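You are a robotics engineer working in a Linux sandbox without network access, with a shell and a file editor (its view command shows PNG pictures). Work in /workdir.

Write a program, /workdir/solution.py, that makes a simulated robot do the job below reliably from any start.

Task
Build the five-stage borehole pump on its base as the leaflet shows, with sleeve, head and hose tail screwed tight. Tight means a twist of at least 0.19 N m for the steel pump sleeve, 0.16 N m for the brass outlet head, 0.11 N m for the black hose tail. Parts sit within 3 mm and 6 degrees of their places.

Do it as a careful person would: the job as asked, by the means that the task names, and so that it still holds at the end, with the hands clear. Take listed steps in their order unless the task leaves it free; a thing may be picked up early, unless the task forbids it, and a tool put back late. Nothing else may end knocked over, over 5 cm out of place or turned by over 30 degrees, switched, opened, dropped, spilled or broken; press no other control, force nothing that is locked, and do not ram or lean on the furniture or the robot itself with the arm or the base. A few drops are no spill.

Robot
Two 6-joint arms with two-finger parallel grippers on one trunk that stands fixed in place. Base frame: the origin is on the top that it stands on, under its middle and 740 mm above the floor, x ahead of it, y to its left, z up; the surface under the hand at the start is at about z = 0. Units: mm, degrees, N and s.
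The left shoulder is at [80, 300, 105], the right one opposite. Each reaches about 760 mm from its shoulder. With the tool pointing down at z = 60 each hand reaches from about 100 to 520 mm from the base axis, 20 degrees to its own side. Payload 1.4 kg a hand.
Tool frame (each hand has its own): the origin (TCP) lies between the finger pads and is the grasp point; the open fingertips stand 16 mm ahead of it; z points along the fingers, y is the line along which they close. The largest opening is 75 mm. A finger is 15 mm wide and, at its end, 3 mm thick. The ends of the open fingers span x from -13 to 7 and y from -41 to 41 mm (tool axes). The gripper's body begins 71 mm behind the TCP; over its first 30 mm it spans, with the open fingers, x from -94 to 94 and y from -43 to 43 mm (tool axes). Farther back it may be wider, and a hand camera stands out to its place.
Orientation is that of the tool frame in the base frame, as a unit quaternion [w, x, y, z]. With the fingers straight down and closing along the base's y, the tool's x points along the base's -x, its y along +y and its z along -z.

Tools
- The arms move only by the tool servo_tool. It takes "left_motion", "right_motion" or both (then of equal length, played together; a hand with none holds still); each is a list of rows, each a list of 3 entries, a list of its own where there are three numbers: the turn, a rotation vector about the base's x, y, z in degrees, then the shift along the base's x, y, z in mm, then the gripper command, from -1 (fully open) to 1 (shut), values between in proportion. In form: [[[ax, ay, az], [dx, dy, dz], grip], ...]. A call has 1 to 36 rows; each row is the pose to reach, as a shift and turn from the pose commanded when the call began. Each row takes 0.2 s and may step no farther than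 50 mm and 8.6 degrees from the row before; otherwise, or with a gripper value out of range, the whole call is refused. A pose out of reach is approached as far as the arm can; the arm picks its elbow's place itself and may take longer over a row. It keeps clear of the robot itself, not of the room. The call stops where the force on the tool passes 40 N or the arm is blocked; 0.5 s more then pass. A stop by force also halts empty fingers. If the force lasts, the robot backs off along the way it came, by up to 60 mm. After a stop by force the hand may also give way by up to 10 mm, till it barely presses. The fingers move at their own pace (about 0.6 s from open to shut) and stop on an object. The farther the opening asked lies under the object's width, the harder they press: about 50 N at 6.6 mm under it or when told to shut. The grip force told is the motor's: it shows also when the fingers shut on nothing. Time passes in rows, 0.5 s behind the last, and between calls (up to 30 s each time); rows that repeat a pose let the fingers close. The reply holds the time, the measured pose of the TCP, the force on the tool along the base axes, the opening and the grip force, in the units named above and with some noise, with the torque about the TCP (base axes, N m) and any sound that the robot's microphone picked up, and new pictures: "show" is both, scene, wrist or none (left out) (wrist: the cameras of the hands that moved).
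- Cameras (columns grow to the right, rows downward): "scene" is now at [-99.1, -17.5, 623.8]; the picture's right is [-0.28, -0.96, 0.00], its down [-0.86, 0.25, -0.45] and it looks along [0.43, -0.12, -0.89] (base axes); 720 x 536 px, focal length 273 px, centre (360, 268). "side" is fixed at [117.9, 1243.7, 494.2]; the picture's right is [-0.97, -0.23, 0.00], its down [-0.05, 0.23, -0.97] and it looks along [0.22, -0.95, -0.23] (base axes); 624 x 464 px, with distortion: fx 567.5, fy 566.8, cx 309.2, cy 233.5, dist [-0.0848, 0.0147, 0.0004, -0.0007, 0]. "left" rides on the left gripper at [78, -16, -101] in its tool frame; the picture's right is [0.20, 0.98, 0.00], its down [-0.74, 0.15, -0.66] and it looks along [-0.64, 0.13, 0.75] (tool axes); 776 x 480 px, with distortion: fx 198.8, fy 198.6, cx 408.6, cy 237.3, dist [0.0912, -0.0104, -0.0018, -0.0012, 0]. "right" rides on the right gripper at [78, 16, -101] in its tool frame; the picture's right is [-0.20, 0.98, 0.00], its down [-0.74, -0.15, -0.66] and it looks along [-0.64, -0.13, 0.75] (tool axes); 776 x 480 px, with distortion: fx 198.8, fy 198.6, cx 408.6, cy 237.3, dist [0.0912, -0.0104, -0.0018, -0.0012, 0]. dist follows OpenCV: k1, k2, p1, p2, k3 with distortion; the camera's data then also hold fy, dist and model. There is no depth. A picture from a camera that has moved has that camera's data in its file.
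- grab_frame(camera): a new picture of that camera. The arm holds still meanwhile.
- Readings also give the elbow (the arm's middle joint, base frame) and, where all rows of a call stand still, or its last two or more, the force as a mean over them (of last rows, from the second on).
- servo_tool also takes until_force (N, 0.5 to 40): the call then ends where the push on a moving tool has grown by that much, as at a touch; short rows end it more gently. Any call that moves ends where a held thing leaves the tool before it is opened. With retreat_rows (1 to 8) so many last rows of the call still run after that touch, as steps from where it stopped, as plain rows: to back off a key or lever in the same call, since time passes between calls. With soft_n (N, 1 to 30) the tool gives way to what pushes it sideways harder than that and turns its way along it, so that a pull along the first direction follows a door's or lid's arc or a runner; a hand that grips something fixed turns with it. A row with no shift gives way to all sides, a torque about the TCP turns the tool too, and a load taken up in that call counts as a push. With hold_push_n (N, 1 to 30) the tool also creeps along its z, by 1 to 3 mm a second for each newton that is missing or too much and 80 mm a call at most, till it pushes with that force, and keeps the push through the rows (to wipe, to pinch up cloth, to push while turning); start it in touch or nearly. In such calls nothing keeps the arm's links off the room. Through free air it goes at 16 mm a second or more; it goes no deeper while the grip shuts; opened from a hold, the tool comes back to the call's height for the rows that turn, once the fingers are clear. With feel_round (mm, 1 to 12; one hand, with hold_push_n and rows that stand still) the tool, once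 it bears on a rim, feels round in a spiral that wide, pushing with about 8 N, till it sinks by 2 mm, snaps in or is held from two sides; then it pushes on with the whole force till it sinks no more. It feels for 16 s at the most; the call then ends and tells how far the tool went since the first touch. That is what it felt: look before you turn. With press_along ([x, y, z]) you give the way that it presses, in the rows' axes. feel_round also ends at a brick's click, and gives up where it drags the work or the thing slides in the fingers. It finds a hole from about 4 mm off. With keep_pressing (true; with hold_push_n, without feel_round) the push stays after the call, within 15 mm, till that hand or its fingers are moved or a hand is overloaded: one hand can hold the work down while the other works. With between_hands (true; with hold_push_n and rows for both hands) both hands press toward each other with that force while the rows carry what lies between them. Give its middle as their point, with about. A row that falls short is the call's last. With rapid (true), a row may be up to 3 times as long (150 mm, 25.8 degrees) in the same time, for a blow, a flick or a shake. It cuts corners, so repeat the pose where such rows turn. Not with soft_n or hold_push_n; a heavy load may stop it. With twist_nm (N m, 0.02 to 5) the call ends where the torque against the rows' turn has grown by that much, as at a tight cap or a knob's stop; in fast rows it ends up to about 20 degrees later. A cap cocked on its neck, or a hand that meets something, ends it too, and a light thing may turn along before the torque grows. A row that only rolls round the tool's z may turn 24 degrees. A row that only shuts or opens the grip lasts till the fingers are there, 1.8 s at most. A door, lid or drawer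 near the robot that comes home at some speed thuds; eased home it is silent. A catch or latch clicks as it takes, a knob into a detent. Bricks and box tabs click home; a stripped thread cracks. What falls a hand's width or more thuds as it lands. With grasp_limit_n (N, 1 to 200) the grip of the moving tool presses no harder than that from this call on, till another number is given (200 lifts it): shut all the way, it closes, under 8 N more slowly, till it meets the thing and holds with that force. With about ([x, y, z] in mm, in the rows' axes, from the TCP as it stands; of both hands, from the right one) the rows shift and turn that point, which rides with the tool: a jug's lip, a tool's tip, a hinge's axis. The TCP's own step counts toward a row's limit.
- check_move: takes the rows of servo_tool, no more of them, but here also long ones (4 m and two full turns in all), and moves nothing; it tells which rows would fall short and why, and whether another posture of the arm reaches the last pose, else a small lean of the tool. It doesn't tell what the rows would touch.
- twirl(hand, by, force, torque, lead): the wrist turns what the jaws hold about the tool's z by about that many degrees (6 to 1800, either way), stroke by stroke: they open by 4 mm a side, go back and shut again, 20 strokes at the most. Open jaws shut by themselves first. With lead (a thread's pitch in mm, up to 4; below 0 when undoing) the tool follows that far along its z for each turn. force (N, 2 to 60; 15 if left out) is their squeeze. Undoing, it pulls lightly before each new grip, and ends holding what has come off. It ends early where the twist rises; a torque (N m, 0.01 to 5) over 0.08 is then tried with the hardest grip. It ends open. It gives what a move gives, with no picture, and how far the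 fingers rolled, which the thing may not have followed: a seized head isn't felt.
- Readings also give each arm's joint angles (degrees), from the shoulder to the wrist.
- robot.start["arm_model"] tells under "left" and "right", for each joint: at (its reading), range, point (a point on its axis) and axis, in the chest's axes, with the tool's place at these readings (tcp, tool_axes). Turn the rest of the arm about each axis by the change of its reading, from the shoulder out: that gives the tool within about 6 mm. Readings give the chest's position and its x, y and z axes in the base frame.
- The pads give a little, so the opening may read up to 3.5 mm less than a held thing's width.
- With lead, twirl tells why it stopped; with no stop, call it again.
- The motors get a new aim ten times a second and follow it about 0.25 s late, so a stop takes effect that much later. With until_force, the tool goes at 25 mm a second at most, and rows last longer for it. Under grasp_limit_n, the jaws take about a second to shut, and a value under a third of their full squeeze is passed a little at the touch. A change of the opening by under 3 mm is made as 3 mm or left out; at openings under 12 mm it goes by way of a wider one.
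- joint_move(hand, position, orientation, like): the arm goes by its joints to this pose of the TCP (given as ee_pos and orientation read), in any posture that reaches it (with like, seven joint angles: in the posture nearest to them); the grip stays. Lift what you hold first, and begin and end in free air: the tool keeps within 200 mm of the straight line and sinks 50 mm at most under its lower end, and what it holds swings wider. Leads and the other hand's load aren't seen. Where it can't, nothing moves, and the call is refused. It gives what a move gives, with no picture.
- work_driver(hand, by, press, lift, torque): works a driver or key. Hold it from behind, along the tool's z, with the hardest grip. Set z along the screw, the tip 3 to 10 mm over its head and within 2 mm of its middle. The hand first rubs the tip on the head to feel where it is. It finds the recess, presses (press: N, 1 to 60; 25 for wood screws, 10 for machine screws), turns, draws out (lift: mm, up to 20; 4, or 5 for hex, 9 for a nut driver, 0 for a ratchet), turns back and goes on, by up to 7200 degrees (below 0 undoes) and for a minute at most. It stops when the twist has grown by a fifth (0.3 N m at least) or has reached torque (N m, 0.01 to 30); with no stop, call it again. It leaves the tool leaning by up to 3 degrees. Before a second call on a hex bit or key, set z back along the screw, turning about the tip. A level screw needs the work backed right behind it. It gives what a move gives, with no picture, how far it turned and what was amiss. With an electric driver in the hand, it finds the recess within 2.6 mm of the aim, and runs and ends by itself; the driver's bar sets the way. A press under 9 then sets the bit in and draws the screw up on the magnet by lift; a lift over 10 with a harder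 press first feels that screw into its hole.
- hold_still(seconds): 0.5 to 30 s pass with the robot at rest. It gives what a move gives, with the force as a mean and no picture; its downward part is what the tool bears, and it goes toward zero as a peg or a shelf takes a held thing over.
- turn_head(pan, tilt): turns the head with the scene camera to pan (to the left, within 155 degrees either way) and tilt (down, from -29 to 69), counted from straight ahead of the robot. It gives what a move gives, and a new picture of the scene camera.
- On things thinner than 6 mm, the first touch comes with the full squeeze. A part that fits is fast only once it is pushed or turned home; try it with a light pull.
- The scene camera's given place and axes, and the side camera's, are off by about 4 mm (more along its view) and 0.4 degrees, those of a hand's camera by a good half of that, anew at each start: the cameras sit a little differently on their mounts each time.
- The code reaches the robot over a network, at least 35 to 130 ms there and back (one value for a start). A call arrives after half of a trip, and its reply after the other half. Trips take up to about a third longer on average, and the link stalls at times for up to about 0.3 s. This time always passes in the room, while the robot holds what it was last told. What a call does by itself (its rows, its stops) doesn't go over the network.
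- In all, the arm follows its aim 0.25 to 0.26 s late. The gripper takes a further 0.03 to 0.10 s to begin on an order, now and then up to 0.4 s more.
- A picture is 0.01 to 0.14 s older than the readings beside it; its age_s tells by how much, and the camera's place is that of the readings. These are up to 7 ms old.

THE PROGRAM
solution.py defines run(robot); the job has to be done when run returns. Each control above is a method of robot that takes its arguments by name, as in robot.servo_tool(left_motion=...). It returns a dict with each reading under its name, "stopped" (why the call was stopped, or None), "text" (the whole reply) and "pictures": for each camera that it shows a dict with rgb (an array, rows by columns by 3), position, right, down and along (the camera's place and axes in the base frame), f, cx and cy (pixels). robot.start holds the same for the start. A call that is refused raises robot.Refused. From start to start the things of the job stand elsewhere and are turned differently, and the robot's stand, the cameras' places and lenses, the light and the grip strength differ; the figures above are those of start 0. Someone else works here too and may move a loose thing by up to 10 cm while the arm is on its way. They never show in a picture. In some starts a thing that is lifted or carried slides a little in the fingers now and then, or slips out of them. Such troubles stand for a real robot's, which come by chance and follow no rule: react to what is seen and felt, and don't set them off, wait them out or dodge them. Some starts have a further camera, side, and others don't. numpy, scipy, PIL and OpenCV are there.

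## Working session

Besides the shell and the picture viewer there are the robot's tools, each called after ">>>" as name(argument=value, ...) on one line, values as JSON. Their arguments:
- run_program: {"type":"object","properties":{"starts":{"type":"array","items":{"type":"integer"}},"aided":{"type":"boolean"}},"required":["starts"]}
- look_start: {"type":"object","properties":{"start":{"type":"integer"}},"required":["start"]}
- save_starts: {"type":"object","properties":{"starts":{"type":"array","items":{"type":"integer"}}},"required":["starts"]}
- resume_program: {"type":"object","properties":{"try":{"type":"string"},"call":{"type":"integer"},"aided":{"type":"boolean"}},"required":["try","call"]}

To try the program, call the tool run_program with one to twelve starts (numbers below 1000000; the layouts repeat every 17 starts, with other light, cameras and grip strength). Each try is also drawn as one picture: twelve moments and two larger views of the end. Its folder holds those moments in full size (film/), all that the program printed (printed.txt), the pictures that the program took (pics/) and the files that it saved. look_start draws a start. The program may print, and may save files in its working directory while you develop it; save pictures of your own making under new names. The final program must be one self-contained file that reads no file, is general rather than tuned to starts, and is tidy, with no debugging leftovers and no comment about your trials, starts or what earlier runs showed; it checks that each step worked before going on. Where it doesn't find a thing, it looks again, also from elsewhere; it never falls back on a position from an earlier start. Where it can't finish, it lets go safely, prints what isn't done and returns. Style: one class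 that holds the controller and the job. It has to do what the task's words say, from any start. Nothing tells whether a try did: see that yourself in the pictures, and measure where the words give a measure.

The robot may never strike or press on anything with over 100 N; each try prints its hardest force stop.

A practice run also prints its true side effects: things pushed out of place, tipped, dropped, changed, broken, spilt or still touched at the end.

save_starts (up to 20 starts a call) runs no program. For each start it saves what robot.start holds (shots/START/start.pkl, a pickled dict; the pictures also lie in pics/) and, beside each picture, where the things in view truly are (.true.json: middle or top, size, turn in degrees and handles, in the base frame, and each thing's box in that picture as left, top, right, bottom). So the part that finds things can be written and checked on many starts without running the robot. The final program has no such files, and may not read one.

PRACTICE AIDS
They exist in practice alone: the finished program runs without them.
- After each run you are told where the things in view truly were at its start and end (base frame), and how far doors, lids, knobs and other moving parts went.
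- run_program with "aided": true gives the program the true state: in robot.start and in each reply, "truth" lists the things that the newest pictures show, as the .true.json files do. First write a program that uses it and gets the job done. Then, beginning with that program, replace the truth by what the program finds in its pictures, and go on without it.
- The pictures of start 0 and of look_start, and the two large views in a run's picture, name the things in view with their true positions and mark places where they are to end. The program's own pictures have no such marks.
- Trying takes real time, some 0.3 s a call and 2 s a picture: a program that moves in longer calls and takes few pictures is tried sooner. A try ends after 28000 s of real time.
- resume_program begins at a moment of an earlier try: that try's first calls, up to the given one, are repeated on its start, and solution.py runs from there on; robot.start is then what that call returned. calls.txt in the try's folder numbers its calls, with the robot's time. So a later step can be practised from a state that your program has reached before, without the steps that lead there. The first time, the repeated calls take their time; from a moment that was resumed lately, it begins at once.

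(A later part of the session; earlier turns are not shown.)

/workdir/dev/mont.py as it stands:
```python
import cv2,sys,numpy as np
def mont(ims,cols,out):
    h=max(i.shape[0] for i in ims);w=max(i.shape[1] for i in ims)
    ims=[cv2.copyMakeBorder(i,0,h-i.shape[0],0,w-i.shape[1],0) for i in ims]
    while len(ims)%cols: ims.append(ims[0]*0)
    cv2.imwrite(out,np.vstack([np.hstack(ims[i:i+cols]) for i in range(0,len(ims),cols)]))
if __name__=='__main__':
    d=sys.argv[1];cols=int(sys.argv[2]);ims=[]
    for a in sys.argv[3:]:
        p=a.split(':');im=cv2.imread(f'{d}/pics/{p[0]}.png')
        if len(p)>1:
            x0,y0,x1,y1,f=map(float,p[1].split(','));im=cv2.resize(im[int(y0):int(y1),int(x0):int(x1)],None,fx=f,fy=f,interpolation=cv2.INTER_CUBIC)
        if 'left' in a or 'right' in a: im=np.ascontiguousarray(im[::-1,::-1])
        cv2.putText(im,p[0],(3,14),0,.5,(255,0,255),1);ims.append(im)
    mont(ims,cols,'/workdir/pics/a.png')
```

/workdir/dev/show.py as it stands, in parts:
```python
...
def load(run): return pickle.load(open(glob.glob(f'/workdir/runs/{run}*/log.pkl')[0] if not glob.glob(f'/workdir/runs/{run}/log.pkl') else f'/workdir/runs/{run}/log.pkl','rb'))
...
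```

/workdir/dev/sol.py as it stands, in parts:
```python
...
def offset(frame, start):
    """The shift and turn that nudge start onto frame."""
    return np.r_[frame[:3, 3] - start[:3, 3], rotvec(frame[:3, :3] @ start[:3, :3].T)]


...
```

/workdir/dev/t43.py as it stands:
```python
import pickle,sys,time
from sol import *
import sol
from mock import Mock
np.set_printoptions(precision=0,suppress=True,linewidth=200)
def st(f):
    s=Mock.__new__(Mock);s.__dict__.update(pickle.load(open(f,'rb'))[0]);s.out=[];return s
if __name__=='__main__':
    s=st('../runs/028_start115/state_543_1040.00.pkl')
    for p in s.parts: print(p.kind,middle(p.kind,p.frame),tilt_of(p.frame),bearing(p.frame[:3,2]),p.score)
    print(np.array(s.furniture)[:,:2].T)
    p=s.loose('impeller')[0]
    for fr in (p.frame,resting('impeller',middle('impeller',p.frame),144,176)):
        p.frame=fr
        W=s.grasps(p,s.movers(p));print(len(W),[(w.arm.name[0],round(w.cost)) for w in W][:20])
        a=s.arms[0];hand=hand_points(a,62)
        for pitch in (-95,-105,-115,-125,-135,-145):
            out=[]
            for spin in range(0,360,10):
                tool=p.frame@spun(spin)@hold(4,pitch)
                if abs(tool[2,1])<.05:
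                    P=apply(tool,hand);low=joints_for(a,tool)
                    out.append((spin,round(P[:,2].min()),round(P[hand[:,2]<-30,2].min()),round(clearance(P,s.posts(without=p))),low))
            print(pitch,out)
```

```bash
cd /workdir; for s in 202 203; do echo == $s; sed 's/ f[0-9]*\]/]/; s/^\[\([0-9]*\) [0-9]*s/[\1/; s/\.0,/,/g' runs/029_start$s/out.txt | grep -v "HAND SURVEY\|PICK FAILED 7[45]\.[0-9] $" | cut -c1-150; done; ls -la runs/029*/log.pkl | awk '{print $5/1e6,$9}'; df -h /workdir | tail -1
```

```text
== 202
[32 v15] [(6, array([-0.1, -0.5,  0.3, -4.2,  4.1,  5.4])), (6, array([ 0.2, -0.7,  0.5,  1.1, -0.4, -0.7]))] 16
[32 v15] ===== strainer
[33 v16]  pick r h44 c23 strainer [426. 145.  15.] t0 b0 s1.58
[43 v18]  DROP at [520. 240.   0.] 88.25434225701258
[46 v19]  lies TRUE [559, 276, 15.0] y-176.0 t0 ['strainer [559. 274.  15.] t0 b0 s1.62']
[47 v20]  pick l h25 c64 strainer [559. 274.  15.] t0 b0 s1.62
[49 v21]   LOCATE strainer [553. 280.  15.] t1 b-114 s0.67 TRUE [559, 276, 15.0] y-176.0 t0
[62 v23]  SET DOWN strainer [220. -40.  15.] t0 b0 s2.00
[64 v24]  pick r h44 c16 strainer [225. -38.  15.] t0 b0 s1.61
[66 v25]   LOCATE strainer [222. -34.  17.] t0 b-42 s0.68 TRUE [223, -38, 15.0] y110.0 t0
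[74 v26]  GOT TRUE [222, -40, 53.0] y110.0 t0 [222.  -37.   42.2] 0.7644901811834786
[80 v27]  SET DOWN strainer [230.  90.  15.] t0 b0 s2.00
[80 v27] ===== spider
[82 v28]  pick r h40 c19 spider [321.  20.   6.] t0 b0 s1.70
   STOPPED 88 stopped in row 2 (right hand): the force on the tool passed its limit at 40 N (the readings are from after the
[88 v29] GLIDE FAILED pick
[90 v29]  DROP at [400. 170.   0.] 89.69452617535515
[93 v30]  lies TRUE [493, 116, 6.0] y73.0 t180 ['spider [472. 112.  27.] t90 b-165 s1.68']
[94 v31]  pick l h-40 c59 spider [472. 112.  27.] t90 b-165 s1.68
[96 v32]   LOCATE spider [489. 121.   5.] t1 b-10 s0.65 TRUE [493, 116, 6.0] y73.0 t180
[98 v33]  pick r h40 c25 spider [489. 121.   6.] t1 b-10 s3.00
[100 v34]   LOCATE spider [492. 120.  14.] t1 b11 s0.74 TRUE [493, 116, 6.0] y73.0 t180
[109 v36]  GOT TRUE [493, 113, 41.0] y73.0 t179 [494.1 119.4  43.5] 0.9564248724741351
[115 v37]  SET DOWN spider [290. -20.   6.] t0 b0 s2.00
[115 v37] ===== impeller
[117 v38]  pick r h34 c39 impeller [ 455. -278.    9.] t0 b0 s1.14
[126 v39]  DROP at [400. 170.   0.] 93.55700663225812
[129 v40]  lies TRUE [437, 150, 9.0] y164.0 t0 ['impeller [428. 148.   9.] t180 b0 s1.73']
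[130 v41]  pick r h-130 c145 impeller [428. 148.   9.] t180 b0 s1.73
[132 v42]   LOCATE impeller [436. 155.  18.] t1 b-128 s0.81 TRUE [437, 150, 9.0] y164.0 t0
[134 v43]  pick r h40 c23 impeller [436. 155.  10.] t1 b-128 s3.00
[136 v44]   LOCATE impeller [436. 155.  18.] t1 b-113 s0.80 TRUE [437, 150, 9.0] y164.0 t0
[142 v45]  GOT TRUE [434, 148, 47.0] y164.0 t1 [433.9 151.9  47.8] 2.458201912464719
[148 v46]  SET DOWN impeller [190. -60.   9.] t0 b0 s2.00
[148 v46] ===== diffuser
[150 v47]  pick r h42 c21 diffuser [ 485. -392.   10.] t0 b0 s1.58
[159 v48]  DROP at [400. 170.   0.] 100.54615991238042
[162 v49]  lies TRUE [448, 126, 10.0] y-130.0 t180 ['diffuser [446. 126.  10.] t180 b0 s1.46']
[163 v50]  pick r h-136 c152 diffuser [443. 126.  10.] t180 b0 s1.44
[165 v51]   LOCATE diffuser [447. 129.  17.] t179 b-164 s0.63 TRUE [448, 126, 10.0] y-130.0 t180
[178 v53]  SET DOWN diffuser [ 490. -450.   10.] t180 b-79 s2.00
[180 v54]  pick r h-136 c148 diffuser [ 491. -450.   10.] t180 b0 s1.55
[182 v55]   LOCATE diffuser [ 493. -452.   12.] t180 b-145 s0.66 None
[193 v56]  SET DOWN diffuser [380. 120.  27.] t90 b125 s2.00
[195 v57]  pick r h46 c77 diffuser [390. 123.  27.] t90 b-60 s1.37
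[197 v58]   LOCATE diffuser [387. 128.  32.] t89 b126 s0.77 TRUE [391, 124, 27.0] y35.0 t90
[199 v59]  pick l h-46 c63 diffuser [387. 128.  27.] t89 b126 s3.00
[201 v60]   LOCATE diffuser [387. 125.  22.] t89 b126 s0.64 TRUE [391, 124, 27.0] y35.0 t90
[212 v61]  SET DOWN diffuser [170. 190.  10.] t0 b0 s2.00
[214 v62]  pick r h42 c27 diffuser [177. 186.  10.] t0 b0 s1.64
[216 v63]   LOCATE diffuser [175. 189.  19.] t1 b-23 s0.69 TRUE [177, 186, 10.0] y128.0 t0
[222 v64]  GOT TRUE [175, 185, 47.0] y128.0 t1 [174.5 186.9  49.2] 0.9549084268757525
[228 v65]  SET DOWN diffuser [ 490. -450.   10.] t0 b0 s2.00
[228 v65] ===== head
[230 v66]  pick r h44 c17 head [ 341. -482.   19.] t0 b0 s1.67
[241 v68]  DROP at [400. 170.   0.] 97.94480289447847
[244 v69]  lies TRUE [271, 97, 24.0] y164.0 t126 ['head [272.  98.  24.] t126 b60 s1.54']
[245 v70]  pick l h-76 c101 head [270.  98.  24.] t126 b75 s1.55
[247 v71]   LOCATE head [264.  97.  20.] t125 b80 s0.54 TRUE [271, 97, 24.0] y164.0 t126
[258 v72]  SET DOWN head [460.  80.  19.] t0 b0 s2.00
[261 v73]  pick l h-130 c141 head [447. 101.  19.] t180 b0 s1.68
[263 v74]   LOCATE head [454. 104.  14.] t2 b-36 s0.52 TRUE [457, 102, 19.0] y16.0 t0
[265 v75]  pick r h44 c25 head [454. 104.  20.] t2 b-36 s3.00
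[267 v76]   LOCATE head [456. 106.  26.] t0 b-76 s0.66 TRUE [457, 102, 19.0] y16.0 t0
[275 v78]  GOT TRUE [459, 103, 69.0] y16.0 t0 [458.6 106.8  60.3] 1.377171530301027
[281 v79]  SET DOWN head [ 330. -440.   19.] t0 b0 s2.00
[281 v79] ===== tail
[283 v80]  pick r h44 c27 tail [ 341. -302.   23.] t0 b0 s1.80
[291 v81]  DROP at [350.  80.   0.] 84.43414795933491
[294 v82]  lies TRUE [323, 303, 18.0] y54.0 t105 ['tail [322. 301.  17.] t108 b-30 s1.29']
[295 v83]  pick l h142 c157 tail [322. 301.  17.] t108 b-30 s1.36
[297 v84]   LOCATE tail [311. 306.  18.] t108 b-31 s0.42 TRUE [323, 303, 18.0] y54.0 t105
[310 v86]  SET DOWN tail [400.  20.  20.] t90 b-100 s2.00
[312 v87]  pick r h-46 c64 tail [386.   2.  20.] t90 b-105 s1.44
[314 v88]   LOCATE tail [387.   4.  24.] t104 b-88 s0.64 TRUE [390, 3, 18.0] y-29.0 t105
[326 v89]  SET DOWN tail [350.  90.  23.] t0 b0 s2.00
[328 v90]  pick r h44 c21 tail [349.  92.  23.] t0 b0 s1.56
[330 v91]   LOCATE tail [349.  95.  29.] t1 b-23 s0.71 TRUE [351, 93, 23.0] y-77.0 t0
[338 v93]  GOT TRUE [351, 92, 67.0] y-77.0 t1 [348.1  90.9  52.2] 3.7738082422560035
[344 v94]  SET DOWN tail [400.  10.  23.] t0 b0 s2.00
[344 v94] ===== valve
[346 v95]  pick r h40 c17 valve [ 413. -378.   13.] t0 b0 s1.63
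[354 v96]  DROP at [400. 170.   0.] 92.86840313556057
[357 v97]  lies TRUE [413, 146, 13.0] y-15.0 t0 ['valve [412. 146.  10.] t108 b15 s1.67']
[358 v98]  pick l h106 c121 valve [412. 146.  10.] t108 b15 s1.67
[360 v99]   LOCATE valve [406. 149.  12.] t2 b-152 s0.73 TRUE [413, 146, 13.0] y-15.0 t0
[362 v100]  pick r h40 c25 valve [406. 149.  14.] t2 b-152 s3.00
[364 v101]   LOCATE valve [412. 153.  20.] t1 b-105 s0.85 TRUE [413, 146, 13.0] y-15.0 t0
[374 v104]  GOT TRUE [412, 144, 52.0] y-15.0 t1 [412.3 148.1  48.2] 1.3406146565351205
[380 v105]  SET DOWN valve [ 420. -360.   13.] t0 b0 s2.00
sim 1379 real 3443 cpu 942
== 203
[32 v15] [(6, array([-0.6,  0.4,  0.4,  2. , -1.1, -2.3])), (6, array([-0.4, -0.2,  0.2, -0.4, -0.9, -0.1]))] 15
[32 v15] ===== impeller
[33 v16]  pick r h40 c26 impeller [486. -36.   9.] t0 b0 s1.32
[41 v17]  DROP at [ 390. -450.    0.] 95.9450038330858
[44 v18]  lies TRUE [358, -553, 21.0] y-155.0 t90 []
[57 v23]  pick r h148 c178 impeller [ 363. -567.   12.] t144 b-75 s1.57
[59 v24]   LOCATE None TRUE [358, -553, 21.0] y-155.0 t90
[64 v26]  pick r h-148 c162 impeller [ 356. -563.    9.] t180 b0 s1.48
[66 v27]   LOCATE impeller [ 322. -556.    6.] t178 b151 s0.48 TRUE [358, -553, 21.0] y-155.0 t90
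[77 v30]  pick r h-136 c153 impeller [ 387. -532.    9.] t180 b0 s1.81
[79 v31]   LOCATE None TRUE [428, -620, 9.0] y18.0 t180
[81 v32]  pick r h-130 c144 impeller [ 421. -610.    9.] t180 b0 s1.51
[83 v33]   LOCATE impeller [ 419. -621.   11.] t177 b-76 s0.82 TRUE [428, -620, 9.0] y18.0 t180
[97 v35]  SET DOWN impeller [ 390. -450.   12.] t144 b-174 s2.00
[99 v36]  pick r h-130 c143 impeller [ 383. -449.    9.] t180 b0 s1.85
[101 v37]   LOCATE impeller [ 382. -454.    9.] t178 b-64 s0.79 TRUE [390, -455, 9.0] y66.0 t180
[112 v38]  SET DOWN impeller [ 470. -390.   12.] t144 b-162 s2.00
[114 v39]  pick r h-130 c146 impeller [ 460. -389.    9.] t180 b0 s1.58
[116 v40]   LOCATE impeller [ 463. -394.    9.] t178 b-10 s0.76 TRUE [470, -395, 9.0] y115.0 t180
[129 v42]  SET DOWN impeller [ 390. -450.   12.] t144 b-174 s2.00
[131 v43]  pick r h-130 c143 impeller [ 383. -444.    9.] t180 b0 s1.75
[133 v44]   LOCATE impeller [ 383. -451.    9.] t178 b-71 s0.79 TRUE [391, -451, 9.0] y110.0 t180
[146 v46]  SET DOWN impeller [220.  80.  12.] t144 b139 s2.00
[148 v47]  pick l h118 c133 impeller [220.  85.  12.] t144 b15 s1.82
[150 v48]   LOCATE impeller [211.  87.  10.] t180 b-109 s0.96 TRUE [224, 83, 9.0] y111.0 t180
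[152 v49]  pick r h-130 c145 impeller [211.  87.   9.] t180 b-109 s3.00
[154 v50]   LOCATE impeller [222.  90.  12.] t178 b84 s0.63 TRUE [224, 83, 9.0] y111.0 t180
[167 v52]  SET DOWN impeller [ 390. -450.   12.] t144 b-174 s2.00
[169 v53]  pick r h-130 c143 impeller [ 383. -446.    9.] t180 b0 s1.80
[171 v54]   LOCATE impeller [ 381. -452.    9.] t178 b-73 s0.78 None
[184 v56]  SET DOWN impeller [ 470. -390.   12.] t144 b-162 s2.00
[184 v56] TROUBLE it can't be picked up
[187 v56] ===== diffuser
[188 v57]  pick l h42 c34 diffuser [393. -26.  10.] t0 b0 s1.45
[196 v58]  DROP at [340. 210.   0.] 82.85269405214599
[199 v59]  lies TRUE [372, 137, 10.0] y106.0 t180 ['diffuser [363. 140.  10.] t180 b0 s1.27']
[200 v60]  pick r h-136 c150 diffuser [363. 140.  10.] t180 b0 s1.28
[202 v61]   LOCATE diffuser [368. 143.  12.] t179 b-66 s0.45 TRUE [372, 137, 10.0] y106.0 t180
[204 v62]   LOCATE diffuser [368. 143.  12.] t178 b-54 s0.44 TRUE [372, 137, 10.0] y106.0 t180
[216 v63]  SET DOWN diffuser [ 370. -450.   10.] t180 b-106 s2.00
[218 v64]  pick r h-136 c149 diffuser [ 373. -446.   10.] t180 b0 s1.53
[220 v65]   LOCATE diffuser [ 373. -454.    9.] t179 b172 s0.52 None
   STOPPED 231 stopped in row 6 (right hand): the held thing left the tool; the commanded pose is now the measured one
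[231 v67] TROUBLE a part slipped out of the fingers
[234 v67] ===== head
[235 v68]  pick r h44 c18 head [ 299. -543.   19.] t0 b0 s1.72
[245 v69]  DROP at [240. 450.   0.] 102.7661465999158
[250 v70]  lies TRUE [320, 388, 24.0] y3.0 t126 ['head [313. 390.  24.] t126 b-150 s1.18']
[251 v71]  pick l h-76 c86 head [313. 390.  24.] t126 b-150 s1.18
[253 v72]   LOCATE head [308. 393.  21.] t125 b-142 s0.56 TRUE [320, 388, 24.0] y3.0 t126
[266 v74]  SET DOWN head [210. 160.  19.] t0 b0 s2.00
[268 v75]  pick r h-130 c142 head [195. 143.  19.] t180 b0 s1.86
[270 v76]   LOCATE head [200. 148.  23.] t1 b-18 s0.54 TRUE [206, 143, 19.0] y79.0 t0
[272 v77]  pick r h44 c22 head [200. 148.  19.] t1 b-18 s3.00
[274 v78]   LOCATE head [200. 148.  24.] t1 b-37 s0.61 TRUE [206, 143, 19.0] y79.0 t0
[281 v79]  GOT TRUE [207, 144, 70.0] y79.0 t1 [201.5 150.4  57.1] 1.4080713453865217
[287 v80]  SET DOWN head [ 370. -450.   19.] t0 b0 s2.00
[287 v80] ===== tail
[289 v81]  pick r h44 c21 tail [ 485. -268.   23.] t0 b0 s1.46
[298 v82]  DROP at [260. 450.   0.] 96.75720312864843
[303 v83]  lies TRUE [315, 521, 18.0] y72.0 t105 []
[307 v85]  pick l h70 c143 tail [363. 179.  20.] t90 b-60 s1.00
[309 v86]   LOCATE tail [359. 215.  20.] t6 b-173 s0.46 TRUE [315, 521, 18.0] y72.0 t105
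[311 v87]  pick l h44 c24 tail [359. 215.  25.] t6 b-173 s3.00
[313 v88]   LOCATE None TRUE [315, 521, 18.0] y72.0 t105
[321 v91]  pick l h58 c129 tail [353. 182.  20.] t90 b-105 s1.06
[323 v92]   LOCATE None TRUE [315, 521, 18.0] y72.0 t105
[331 v95]  pick r h-52 c132 tail [362. 176.  20.] t90 b-60 s0.98
[333 v96]   LOCATE tail [366. 187.  20.] t179 b-27 s0.53 TRUE [315, 521, 18.0] y72.0 t105
[335 v97]  pick l h-124 c133 tail [366. 187.  23.] t179 b-27 s3.00
[337 v98]   LOCATE None TRUE [315, 521, 18.0] y72.0 t105
[345 v101]  pick l h-64 c141 tail [341. 183.  20.] t90 b-150 s0.96
[347 v102]   LOCATE tail [334. 194.  19.] t178 b-132 s0.45 TRUE [315, 521, 18.0] y72.0 t105
[349 v103]  pick l h-124 c134 tail [334. 194.  23.] t178 b-132 s3.00
[351 v104]   LOCATE None TRUE [315, 521, 18.0] y72.0 t105
[374 v112]  pick l h-58 c84 tail [347. 219.  17.] t108 b75 s1.09
[376 v113]   LOCATE None TRUE [315, 521, 18.0] y72.0 t105
[406 v123] TROUBLE it is nowhere to be seen
[408 v123] ===== valve
[409 v124]  pick r h34 c78 valve [ 435. -122.   13.] t0 b0 s1.57
[419 v126]  DROP at [ 430. -250.    0.] 78.60155483476208
[422 v127]  lies TRUE [423, -274, 10.0] y131.0 t110 ['valve [ 416. -269.   10.] t108 b-120 s1.21']
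[423 v128]  pick r h-70 c90 valve [ 416. -269.   10.] t108 b-120 s1.20
[425 v129]   LOCATE valve [ 418. -270.    8.] t111 b-121 s0.67 TRUE [423, -274, 10.0] y131.0 t110
[436 v130]  SET DOWN valve [ 260. -460.   13.] t0 b0 s2.00
[438 v131]  pick r h40 c16 valve [ 259. -476.   13.] t0 b0 s1.66
[440 v132]   LOCATE valve [ 257. -483.   12.] t1 b33 s0.80 TRUE [265, -482, 13.0] y34.0 t0
[448 v134]  GOT TRUE [264, -482, 54.0] y34.0 t0 [ 258.5 -481.3   40.2] 1.1148718160042141
[454 v135]  SET DOWN valve [ 430. -250.   13.] t0 b0 s2.00
[454 v135] ===== strainer
[456 v136]  pick l h44 c49 strainer [473. 266.  15.] t0 b0 s1.46
[467 v138]  DROP at [420.  20.   0.] 89.42424263192784
[470 v139]  lies TRUE [773, 366, 30.0] y62.0 t90 ['strainer [553. -40.  30.] t90 b90 s1.12']
[471 v140]  MAKE ROOM for strainer [561. -40.  30.] t90 b90 s1.15 by None
[472 v141]  MAKE ROOM for strainer [553. -40.  30.] t90 b90 s1.12 by None
[476 v143]  pick l h-40 c64 strainer [343. 183.  30.] t90 b90 s1.26
[478 v144]   LOCATE None TRUE [773, 366, 30.0] y62.0 t90
[486 v147]  MAKE ROOM for strainer [560. -60.  30.] t90 b-165 s1.04 by None
[490 v149]  pick r h-46 c61 strainer [363. 193.  30.] t90 b-120 s1.18
[492 v150]   LOCATE None TRUE [773, 366, 30.0] y62.0 t90
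[500 v153]  pick r h44 c53 strainer [535. -63.  15.] t0 b0 s0.96
[502 v154]   LOCATE strainer [555. -52.  41.] t90 b93 s0.78 TRUE [773, 366, 30.0] y62.0 t90
[510 v157]  pick r h44 c24 strainer [351. 166.  15.] t0 b0 s1.00
[512 v158]   LOCATE None TRUE [773, 366, 30.0] y62.0 t90
[520 v161]  MAKE ROOM for strainer [ 553. -419.   15.] t0 b0 s0.93 by head [ 373. -446.   19.] t0 b0 s1.57
[520 v161]  pick r h15 c44 head [ 373. -446.   19.] t0 b0 s1.57
[522 v162]   LOCATE head [ 371. -452.   18.] t1 b80 s0.59 TRUE [378, -453, 19.0] y-17.0 t0
[535 v164]  SET DOWN head [210. 140.  19.] t0 b0 s2.00
[537 v165]  pick r h44 c68 strainer [ 553. -419.   15.] t0 b0 s0.93
[539 v166]   LOCATE strainer [ 567. -426.   40.] t85 b-95 s0.73 TRUE [773, 366, 30.0] y62.0 t90
[541 v167]  MAKE ROOM for strainer [ 567. -426.   31.] t85 b-95 s3.00 by None
[541 v167] TROUBLE it can't be picked up
[543 v167] ===== spider
[544 v168]  pick l h40 c29 spider [104.  88.   6.] t0 b0 s1.69
[555 v170]  DROP at [440. 280.   0.] 84.5876945079821
[559 v171]  lies TRUE [601, 163, 6.0] y169.0 t180 ['spider [573. 163.  27.] t90 b15 s1.54']
[560 v172]  pick l h112 c142 spider [573. 163.  27.] t90 b15 s1.54
[562 v173]   LOCATE spider [592. 167.   2.] t1 b-116 s0.76 TRUE [601, 163, 6.0] y169.0 t180
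[564 v174]  pick l h40 c36 spider [592. 167.   6.] t1 b-116 s3.00
[566 v175]   LOCATE spider [592. 165.   3.] t2 b-62 s0.68 TRUE [601, 163, 6.0] y169.0 t180
[572 v176]  GOT TRUE [597, 164, 45.0] y169.0 t180 [589.9 165.8  37. ] 1.9053364577585796
[578 v177]  SET DOWN spider [300. 320.   6.] t0 b0 s2.00
sim 2580 real 5073 cpu 1939
68.9026 runs/029_start107/log.pkl
51.7968 runs/029_start112/log.pkl
56.6863 runs/029_start115/log.pkl
42.5456 runs/029_start117/log.pkl
41.535 runs/029_start118/log.pkl
22.9885 runs/029_start200/log.pkl
16.8584 runs/029_start201/log.pkl
19.9761 runs/029_start202/log.pkl
32.3615 runs/029_start203/log.pkl
43.097 runs/029_start8/log.pkl
/dev/vda        252G  4.1G   78G   5% /
```

```bash
cd /workdir/dev; export OMP_NUM_THREADS=1; grep -n "2 diffuser" -A3 ../runs/029_start107/out.txt | head -8 | cut -c1-150; python3 - <<'E'
from show import *
import pickle,glob
from t43 import st
L=load('029_start107')
f=sorted(glob.glob('../runs/029_start107/state_*'),key=lambda f:int(f.split('_')[-2]))
s=st(f[3]);print(f[3])
for i,v in enumerate(L['views']):
    if 105<v['call']<160 and v['cam']!='scene':
        T=[t for t in v['truth'] or [] if 'diffuser' in t['name'] and abs(t['centre'][0]-370)<20 and abs(t['centre'][1]+20)<20]
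        o=L['calls'][v['call']-1][2]
        print(v['call'],i,v['cam'][0],' | '.join(f"f{j} {f['model'].shown[-1][0][:4]} {f['res'].score:.2f} {offset(f['res'].frame,f['prior'])[:5].round(1)}" for j,f in enumerate(L['finds']) if f['view']==i),[(t['centre'],t['foot_top_z'],t['tilt']) for t in T])
E
```

```text
11:[102 208s v42 f59] ===== 2 diffuser  
12-[105 216s v43 f59]  pick r h36 c38 diffuser [ 396. -111.   10.] t0 b0 s1.43
13-[241 391s v116 f201]   enter False calls 114 rim 78.7 r [ 3.6  1.3 79.4] tilt [-1.  0.] F [-4.3 -0.2 11.8] o 52.5
14-[241 391s v116 f201] TROUBLE it doesn't find its way in
--
17:[255 422s v117 f202] ===== 2 diffuser  
18-[256 422s v118 f202]  pick r h42 c21 diffuser [ 445. -327.   10.] t0 b0 s1.48
19-[283 473s v128 f219]   enter True calls 10 rim 78.7 r [ 1.7 -0.2 71.6] tilt [-0.5 -0.2] F [-3.  -1.   6.1] o 52.5
../runs/029_start107/state_102_207.80.pkl
107 44 r f60 diff 0.77 [ 1.  2. -0.  0. -1.] []
109 45 r f61 diff 0.76 [ 0. -1.  0.  0. -0.] []
118 46 r f62 diff 0.70 [ 1. -0. -1. -0.  1.] []
121 47 r f63 diff 0.75 [-0. -0.  0.  0.  0.] [([367.0, -16.0, 209.0], [200.0, 219.0], 0)]
123 48 r f64 diff 0.74 [ 0. -0. -0.  0. -0.] | f65 impe 0.71 [ 3. -4.  3.  0.  0.] [([367.0, -17.0, 198.0], [188.0, 208.0], 0)]
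129 49 r f66 diff 0.69 [ 0. -0. -0.  0. -0.] | f67 impe 0.67 [-2.  2. -1.  0.  0.] [([369.0, -23.0, 93.0], [84.0, 103.0], 0)]
130 50 l f68 diff 0.79 [ 2. -4. -2.  0.  0.] | f69 impe 0.68 [-0. -0. -3.  0.  0.] [([369.0, -23.0, 93.0], [84.0, 103.0], 0)]
132 51 r f70 diff 0.69 [-0. -0. -0.  0.  0.] | f71 impe 0.68 [-2.  1.  0.  0. -0.] [([369.0, -23.0, 91.0], [82.0, 101.0], 0)]
133 52 l f72 diff 0.77 [ 2. -3. -3.  1.  0.] | f73 impe 0.67 [-0. -0. -3.  0.  0.] [([370.0, -24.0, 92.0], [82.0, 101.0], 0)]
135 53 r f74 diff 0.70 [-0. -0.  0.  0.  0.] | f75 impe 0.67 [-1. -0.  1.  0. -0.] [([369.0, -23.0, 91.0], [81.0, 100.0], 0)]
136 54 l f76 diff 0.77 [ 0. -2. -3.  0.  0.] | f77 impe 0.70 [-0. -0. -3.  0.  0.] [([369.0, -23.0, 91.0], [81.0, 100.0], 0)]
139 55 r f78 diff 0.68 [ 0. -0. -0.  0. -0.] | f79 impe 0.66 [-0. -1.  1.  0.  0.] [([368.0, -23.0, 91.0], [81.0, 100.0], 0)]
140 56 l f80 diff 0.79 [ 0. -1. -3.  0.  0.] | f81 impe 0.69 [-1. -0. -2.  0.  0.] [([368.0, -23.0, 91.0], [81.0, 100.0], 0)]
142 57 r f82 diff 0.68 [ 0. -0. -0.  0.  0.] | f83 impe 0.67 [-1. -0.  0.  0. -0.] [([368.0, -23.0, 91.0], [81.0, 100.0], 0)]
143 58 l f84 diff 0.79 [ 2. -2. -3.  0.  0.] | f85 impe 0.69 [-0. -0. -2.  0.  0.] [([368.0, -23.0, 91.0], [81.0, 100.0], 0)]
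145 59 r f86 diff 0.68 [-0. -0.  0.  0. -0.] | f87 impe 0.67 [-1. -0.  1.  0. -0.] [([367.0, -22.0, 91.0], [81.0, 100.0], 0)]
146 60 l f88 diff 0.78 [ 1. -2. -3.  0.  0.] | f89 impe 0.68 [-0. -0. -3.  0.  0.] [([367.0, -22.0, 91.0], [81.0, 100.0], 0)]
149 61 r f90 diff 0.68 [-0. -0.  0.  0.  0.] | f91 impe 0.68 [ 0. -1.  0.  0.  0.] [([368.0, -22.0, 90.0], [81.0, 100.0], 0)]
150 62 l f92 diff 0.79 [ 1. -1. -3.  0.  0.] | f93 impe 0.70 [ 0. -0. -3.  0.  0.] [([368.0, -22.0, 90.0], [81.0, 100.0], 0)]
152 63 r f94 diff 0.67 [-0. -0.  0.  0.  0.] | f95 impe 0.67 [-0. -1.  0.  0.  0.] [([368.0, -22.0, 90.0], [81.0, 100.0], 0)]
153 64 l f96 diff 0.79 [ 1. -2. -3.  0.  0.] | f97 impe 0.69 [ 0. -0. -3.  0.  0.] [([368.0, -22.0, 90.0], [81.0, 100.0], 0)]
155 65 r f98 diff 0.69 [-0. -0.  0.  0.  0.] | f99 impe 0.68 [-0. -0.  1.  0.  0.] [([367.0, -23.0, 91.0], [81.0, 101.0], 0)]
156 66 l f100 diff 0.76 [ 2. -2. -3.  0.  0.] | f101 impe 0.70 [ 0. -0. -3.  0.  0.] [([367.0, -23.0, 91.0], [81.0, 101.0], 0)]
159 67 r f102 diff 0.68 [ 0. -0. -0.  0.  0.] | f103 impe 0.68 [-1. -0.  0.  0.  0.] [([369.0, -22.0, 90.0], [80.0, 100.0], 0)]
```

```bash
cd /workdir; ls dev dev/src; wc -l dev/src/*.py; cat dev/mk.sh
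```

```text
dev:
__pycache__
ba.py
brief.sh
dbg.py
dims.py
e1.py
e2.py
e3.py
e4.py
e5.py
ed.py
kin.py
lib0.py
lst.py
m1.txt
m2.txt
mk.sh
mock.py
mont.py
old
show.py
sol.py
src
stack.py
t1.py
t10.py
t11.py
t12.py
t13.py
t14.py
t15.py
t16.py
t17.py
t18.py
t19.py
t2.py
t20.py
t21.py
t22.py
t23.py
t24.py
t25.py
t26.py
t27.py
t28.py
t29.py
t3.py
t30.py
t31.py
t32.py
t33.py
t4.py
t40.py
t41.py
t42.py
t43.py
t44.py
t45.py
t46.py
t47.py
t5.py
t6.py
t7.py
t8.py
t9.py
trail.py
trk.py
vis.py
x1.py
x10.py
x11.py
x12.py
x13.py
x14.py
x2.py
x20.py
x3.py
x4.py
x5.py
x6.py
x7.py
x8.py
x9.py

dev/src:
a_geometry.py
b_vision.py
c_arm.py
d_job.py
e_job.py
  246 dev/src/a_geometry.py
  300 dev/src/b_vision.py
  155 dev/src/c_arm.py
  611 dev/src/d_job.py
  486 dev/src/e_job.py
 1798 total
#!/bin/sh
# mk.sh [final | dev | EXPERIMENT.py]
cd /workdir/dev
cat src/a_*.py src/b_*.py src/c_*.py src/d_*.py src/e_*.py > sol.py
case "$1" in
 final) cp sol.py ../solution.py;;
 dev) cat sol.py trail.py > ../solution.py;;
 "") ;;
 *) cat sol.py trail.py $1 > ../solution.py;;
esac
python3 -m py_compile sol.py ../solution.py
```

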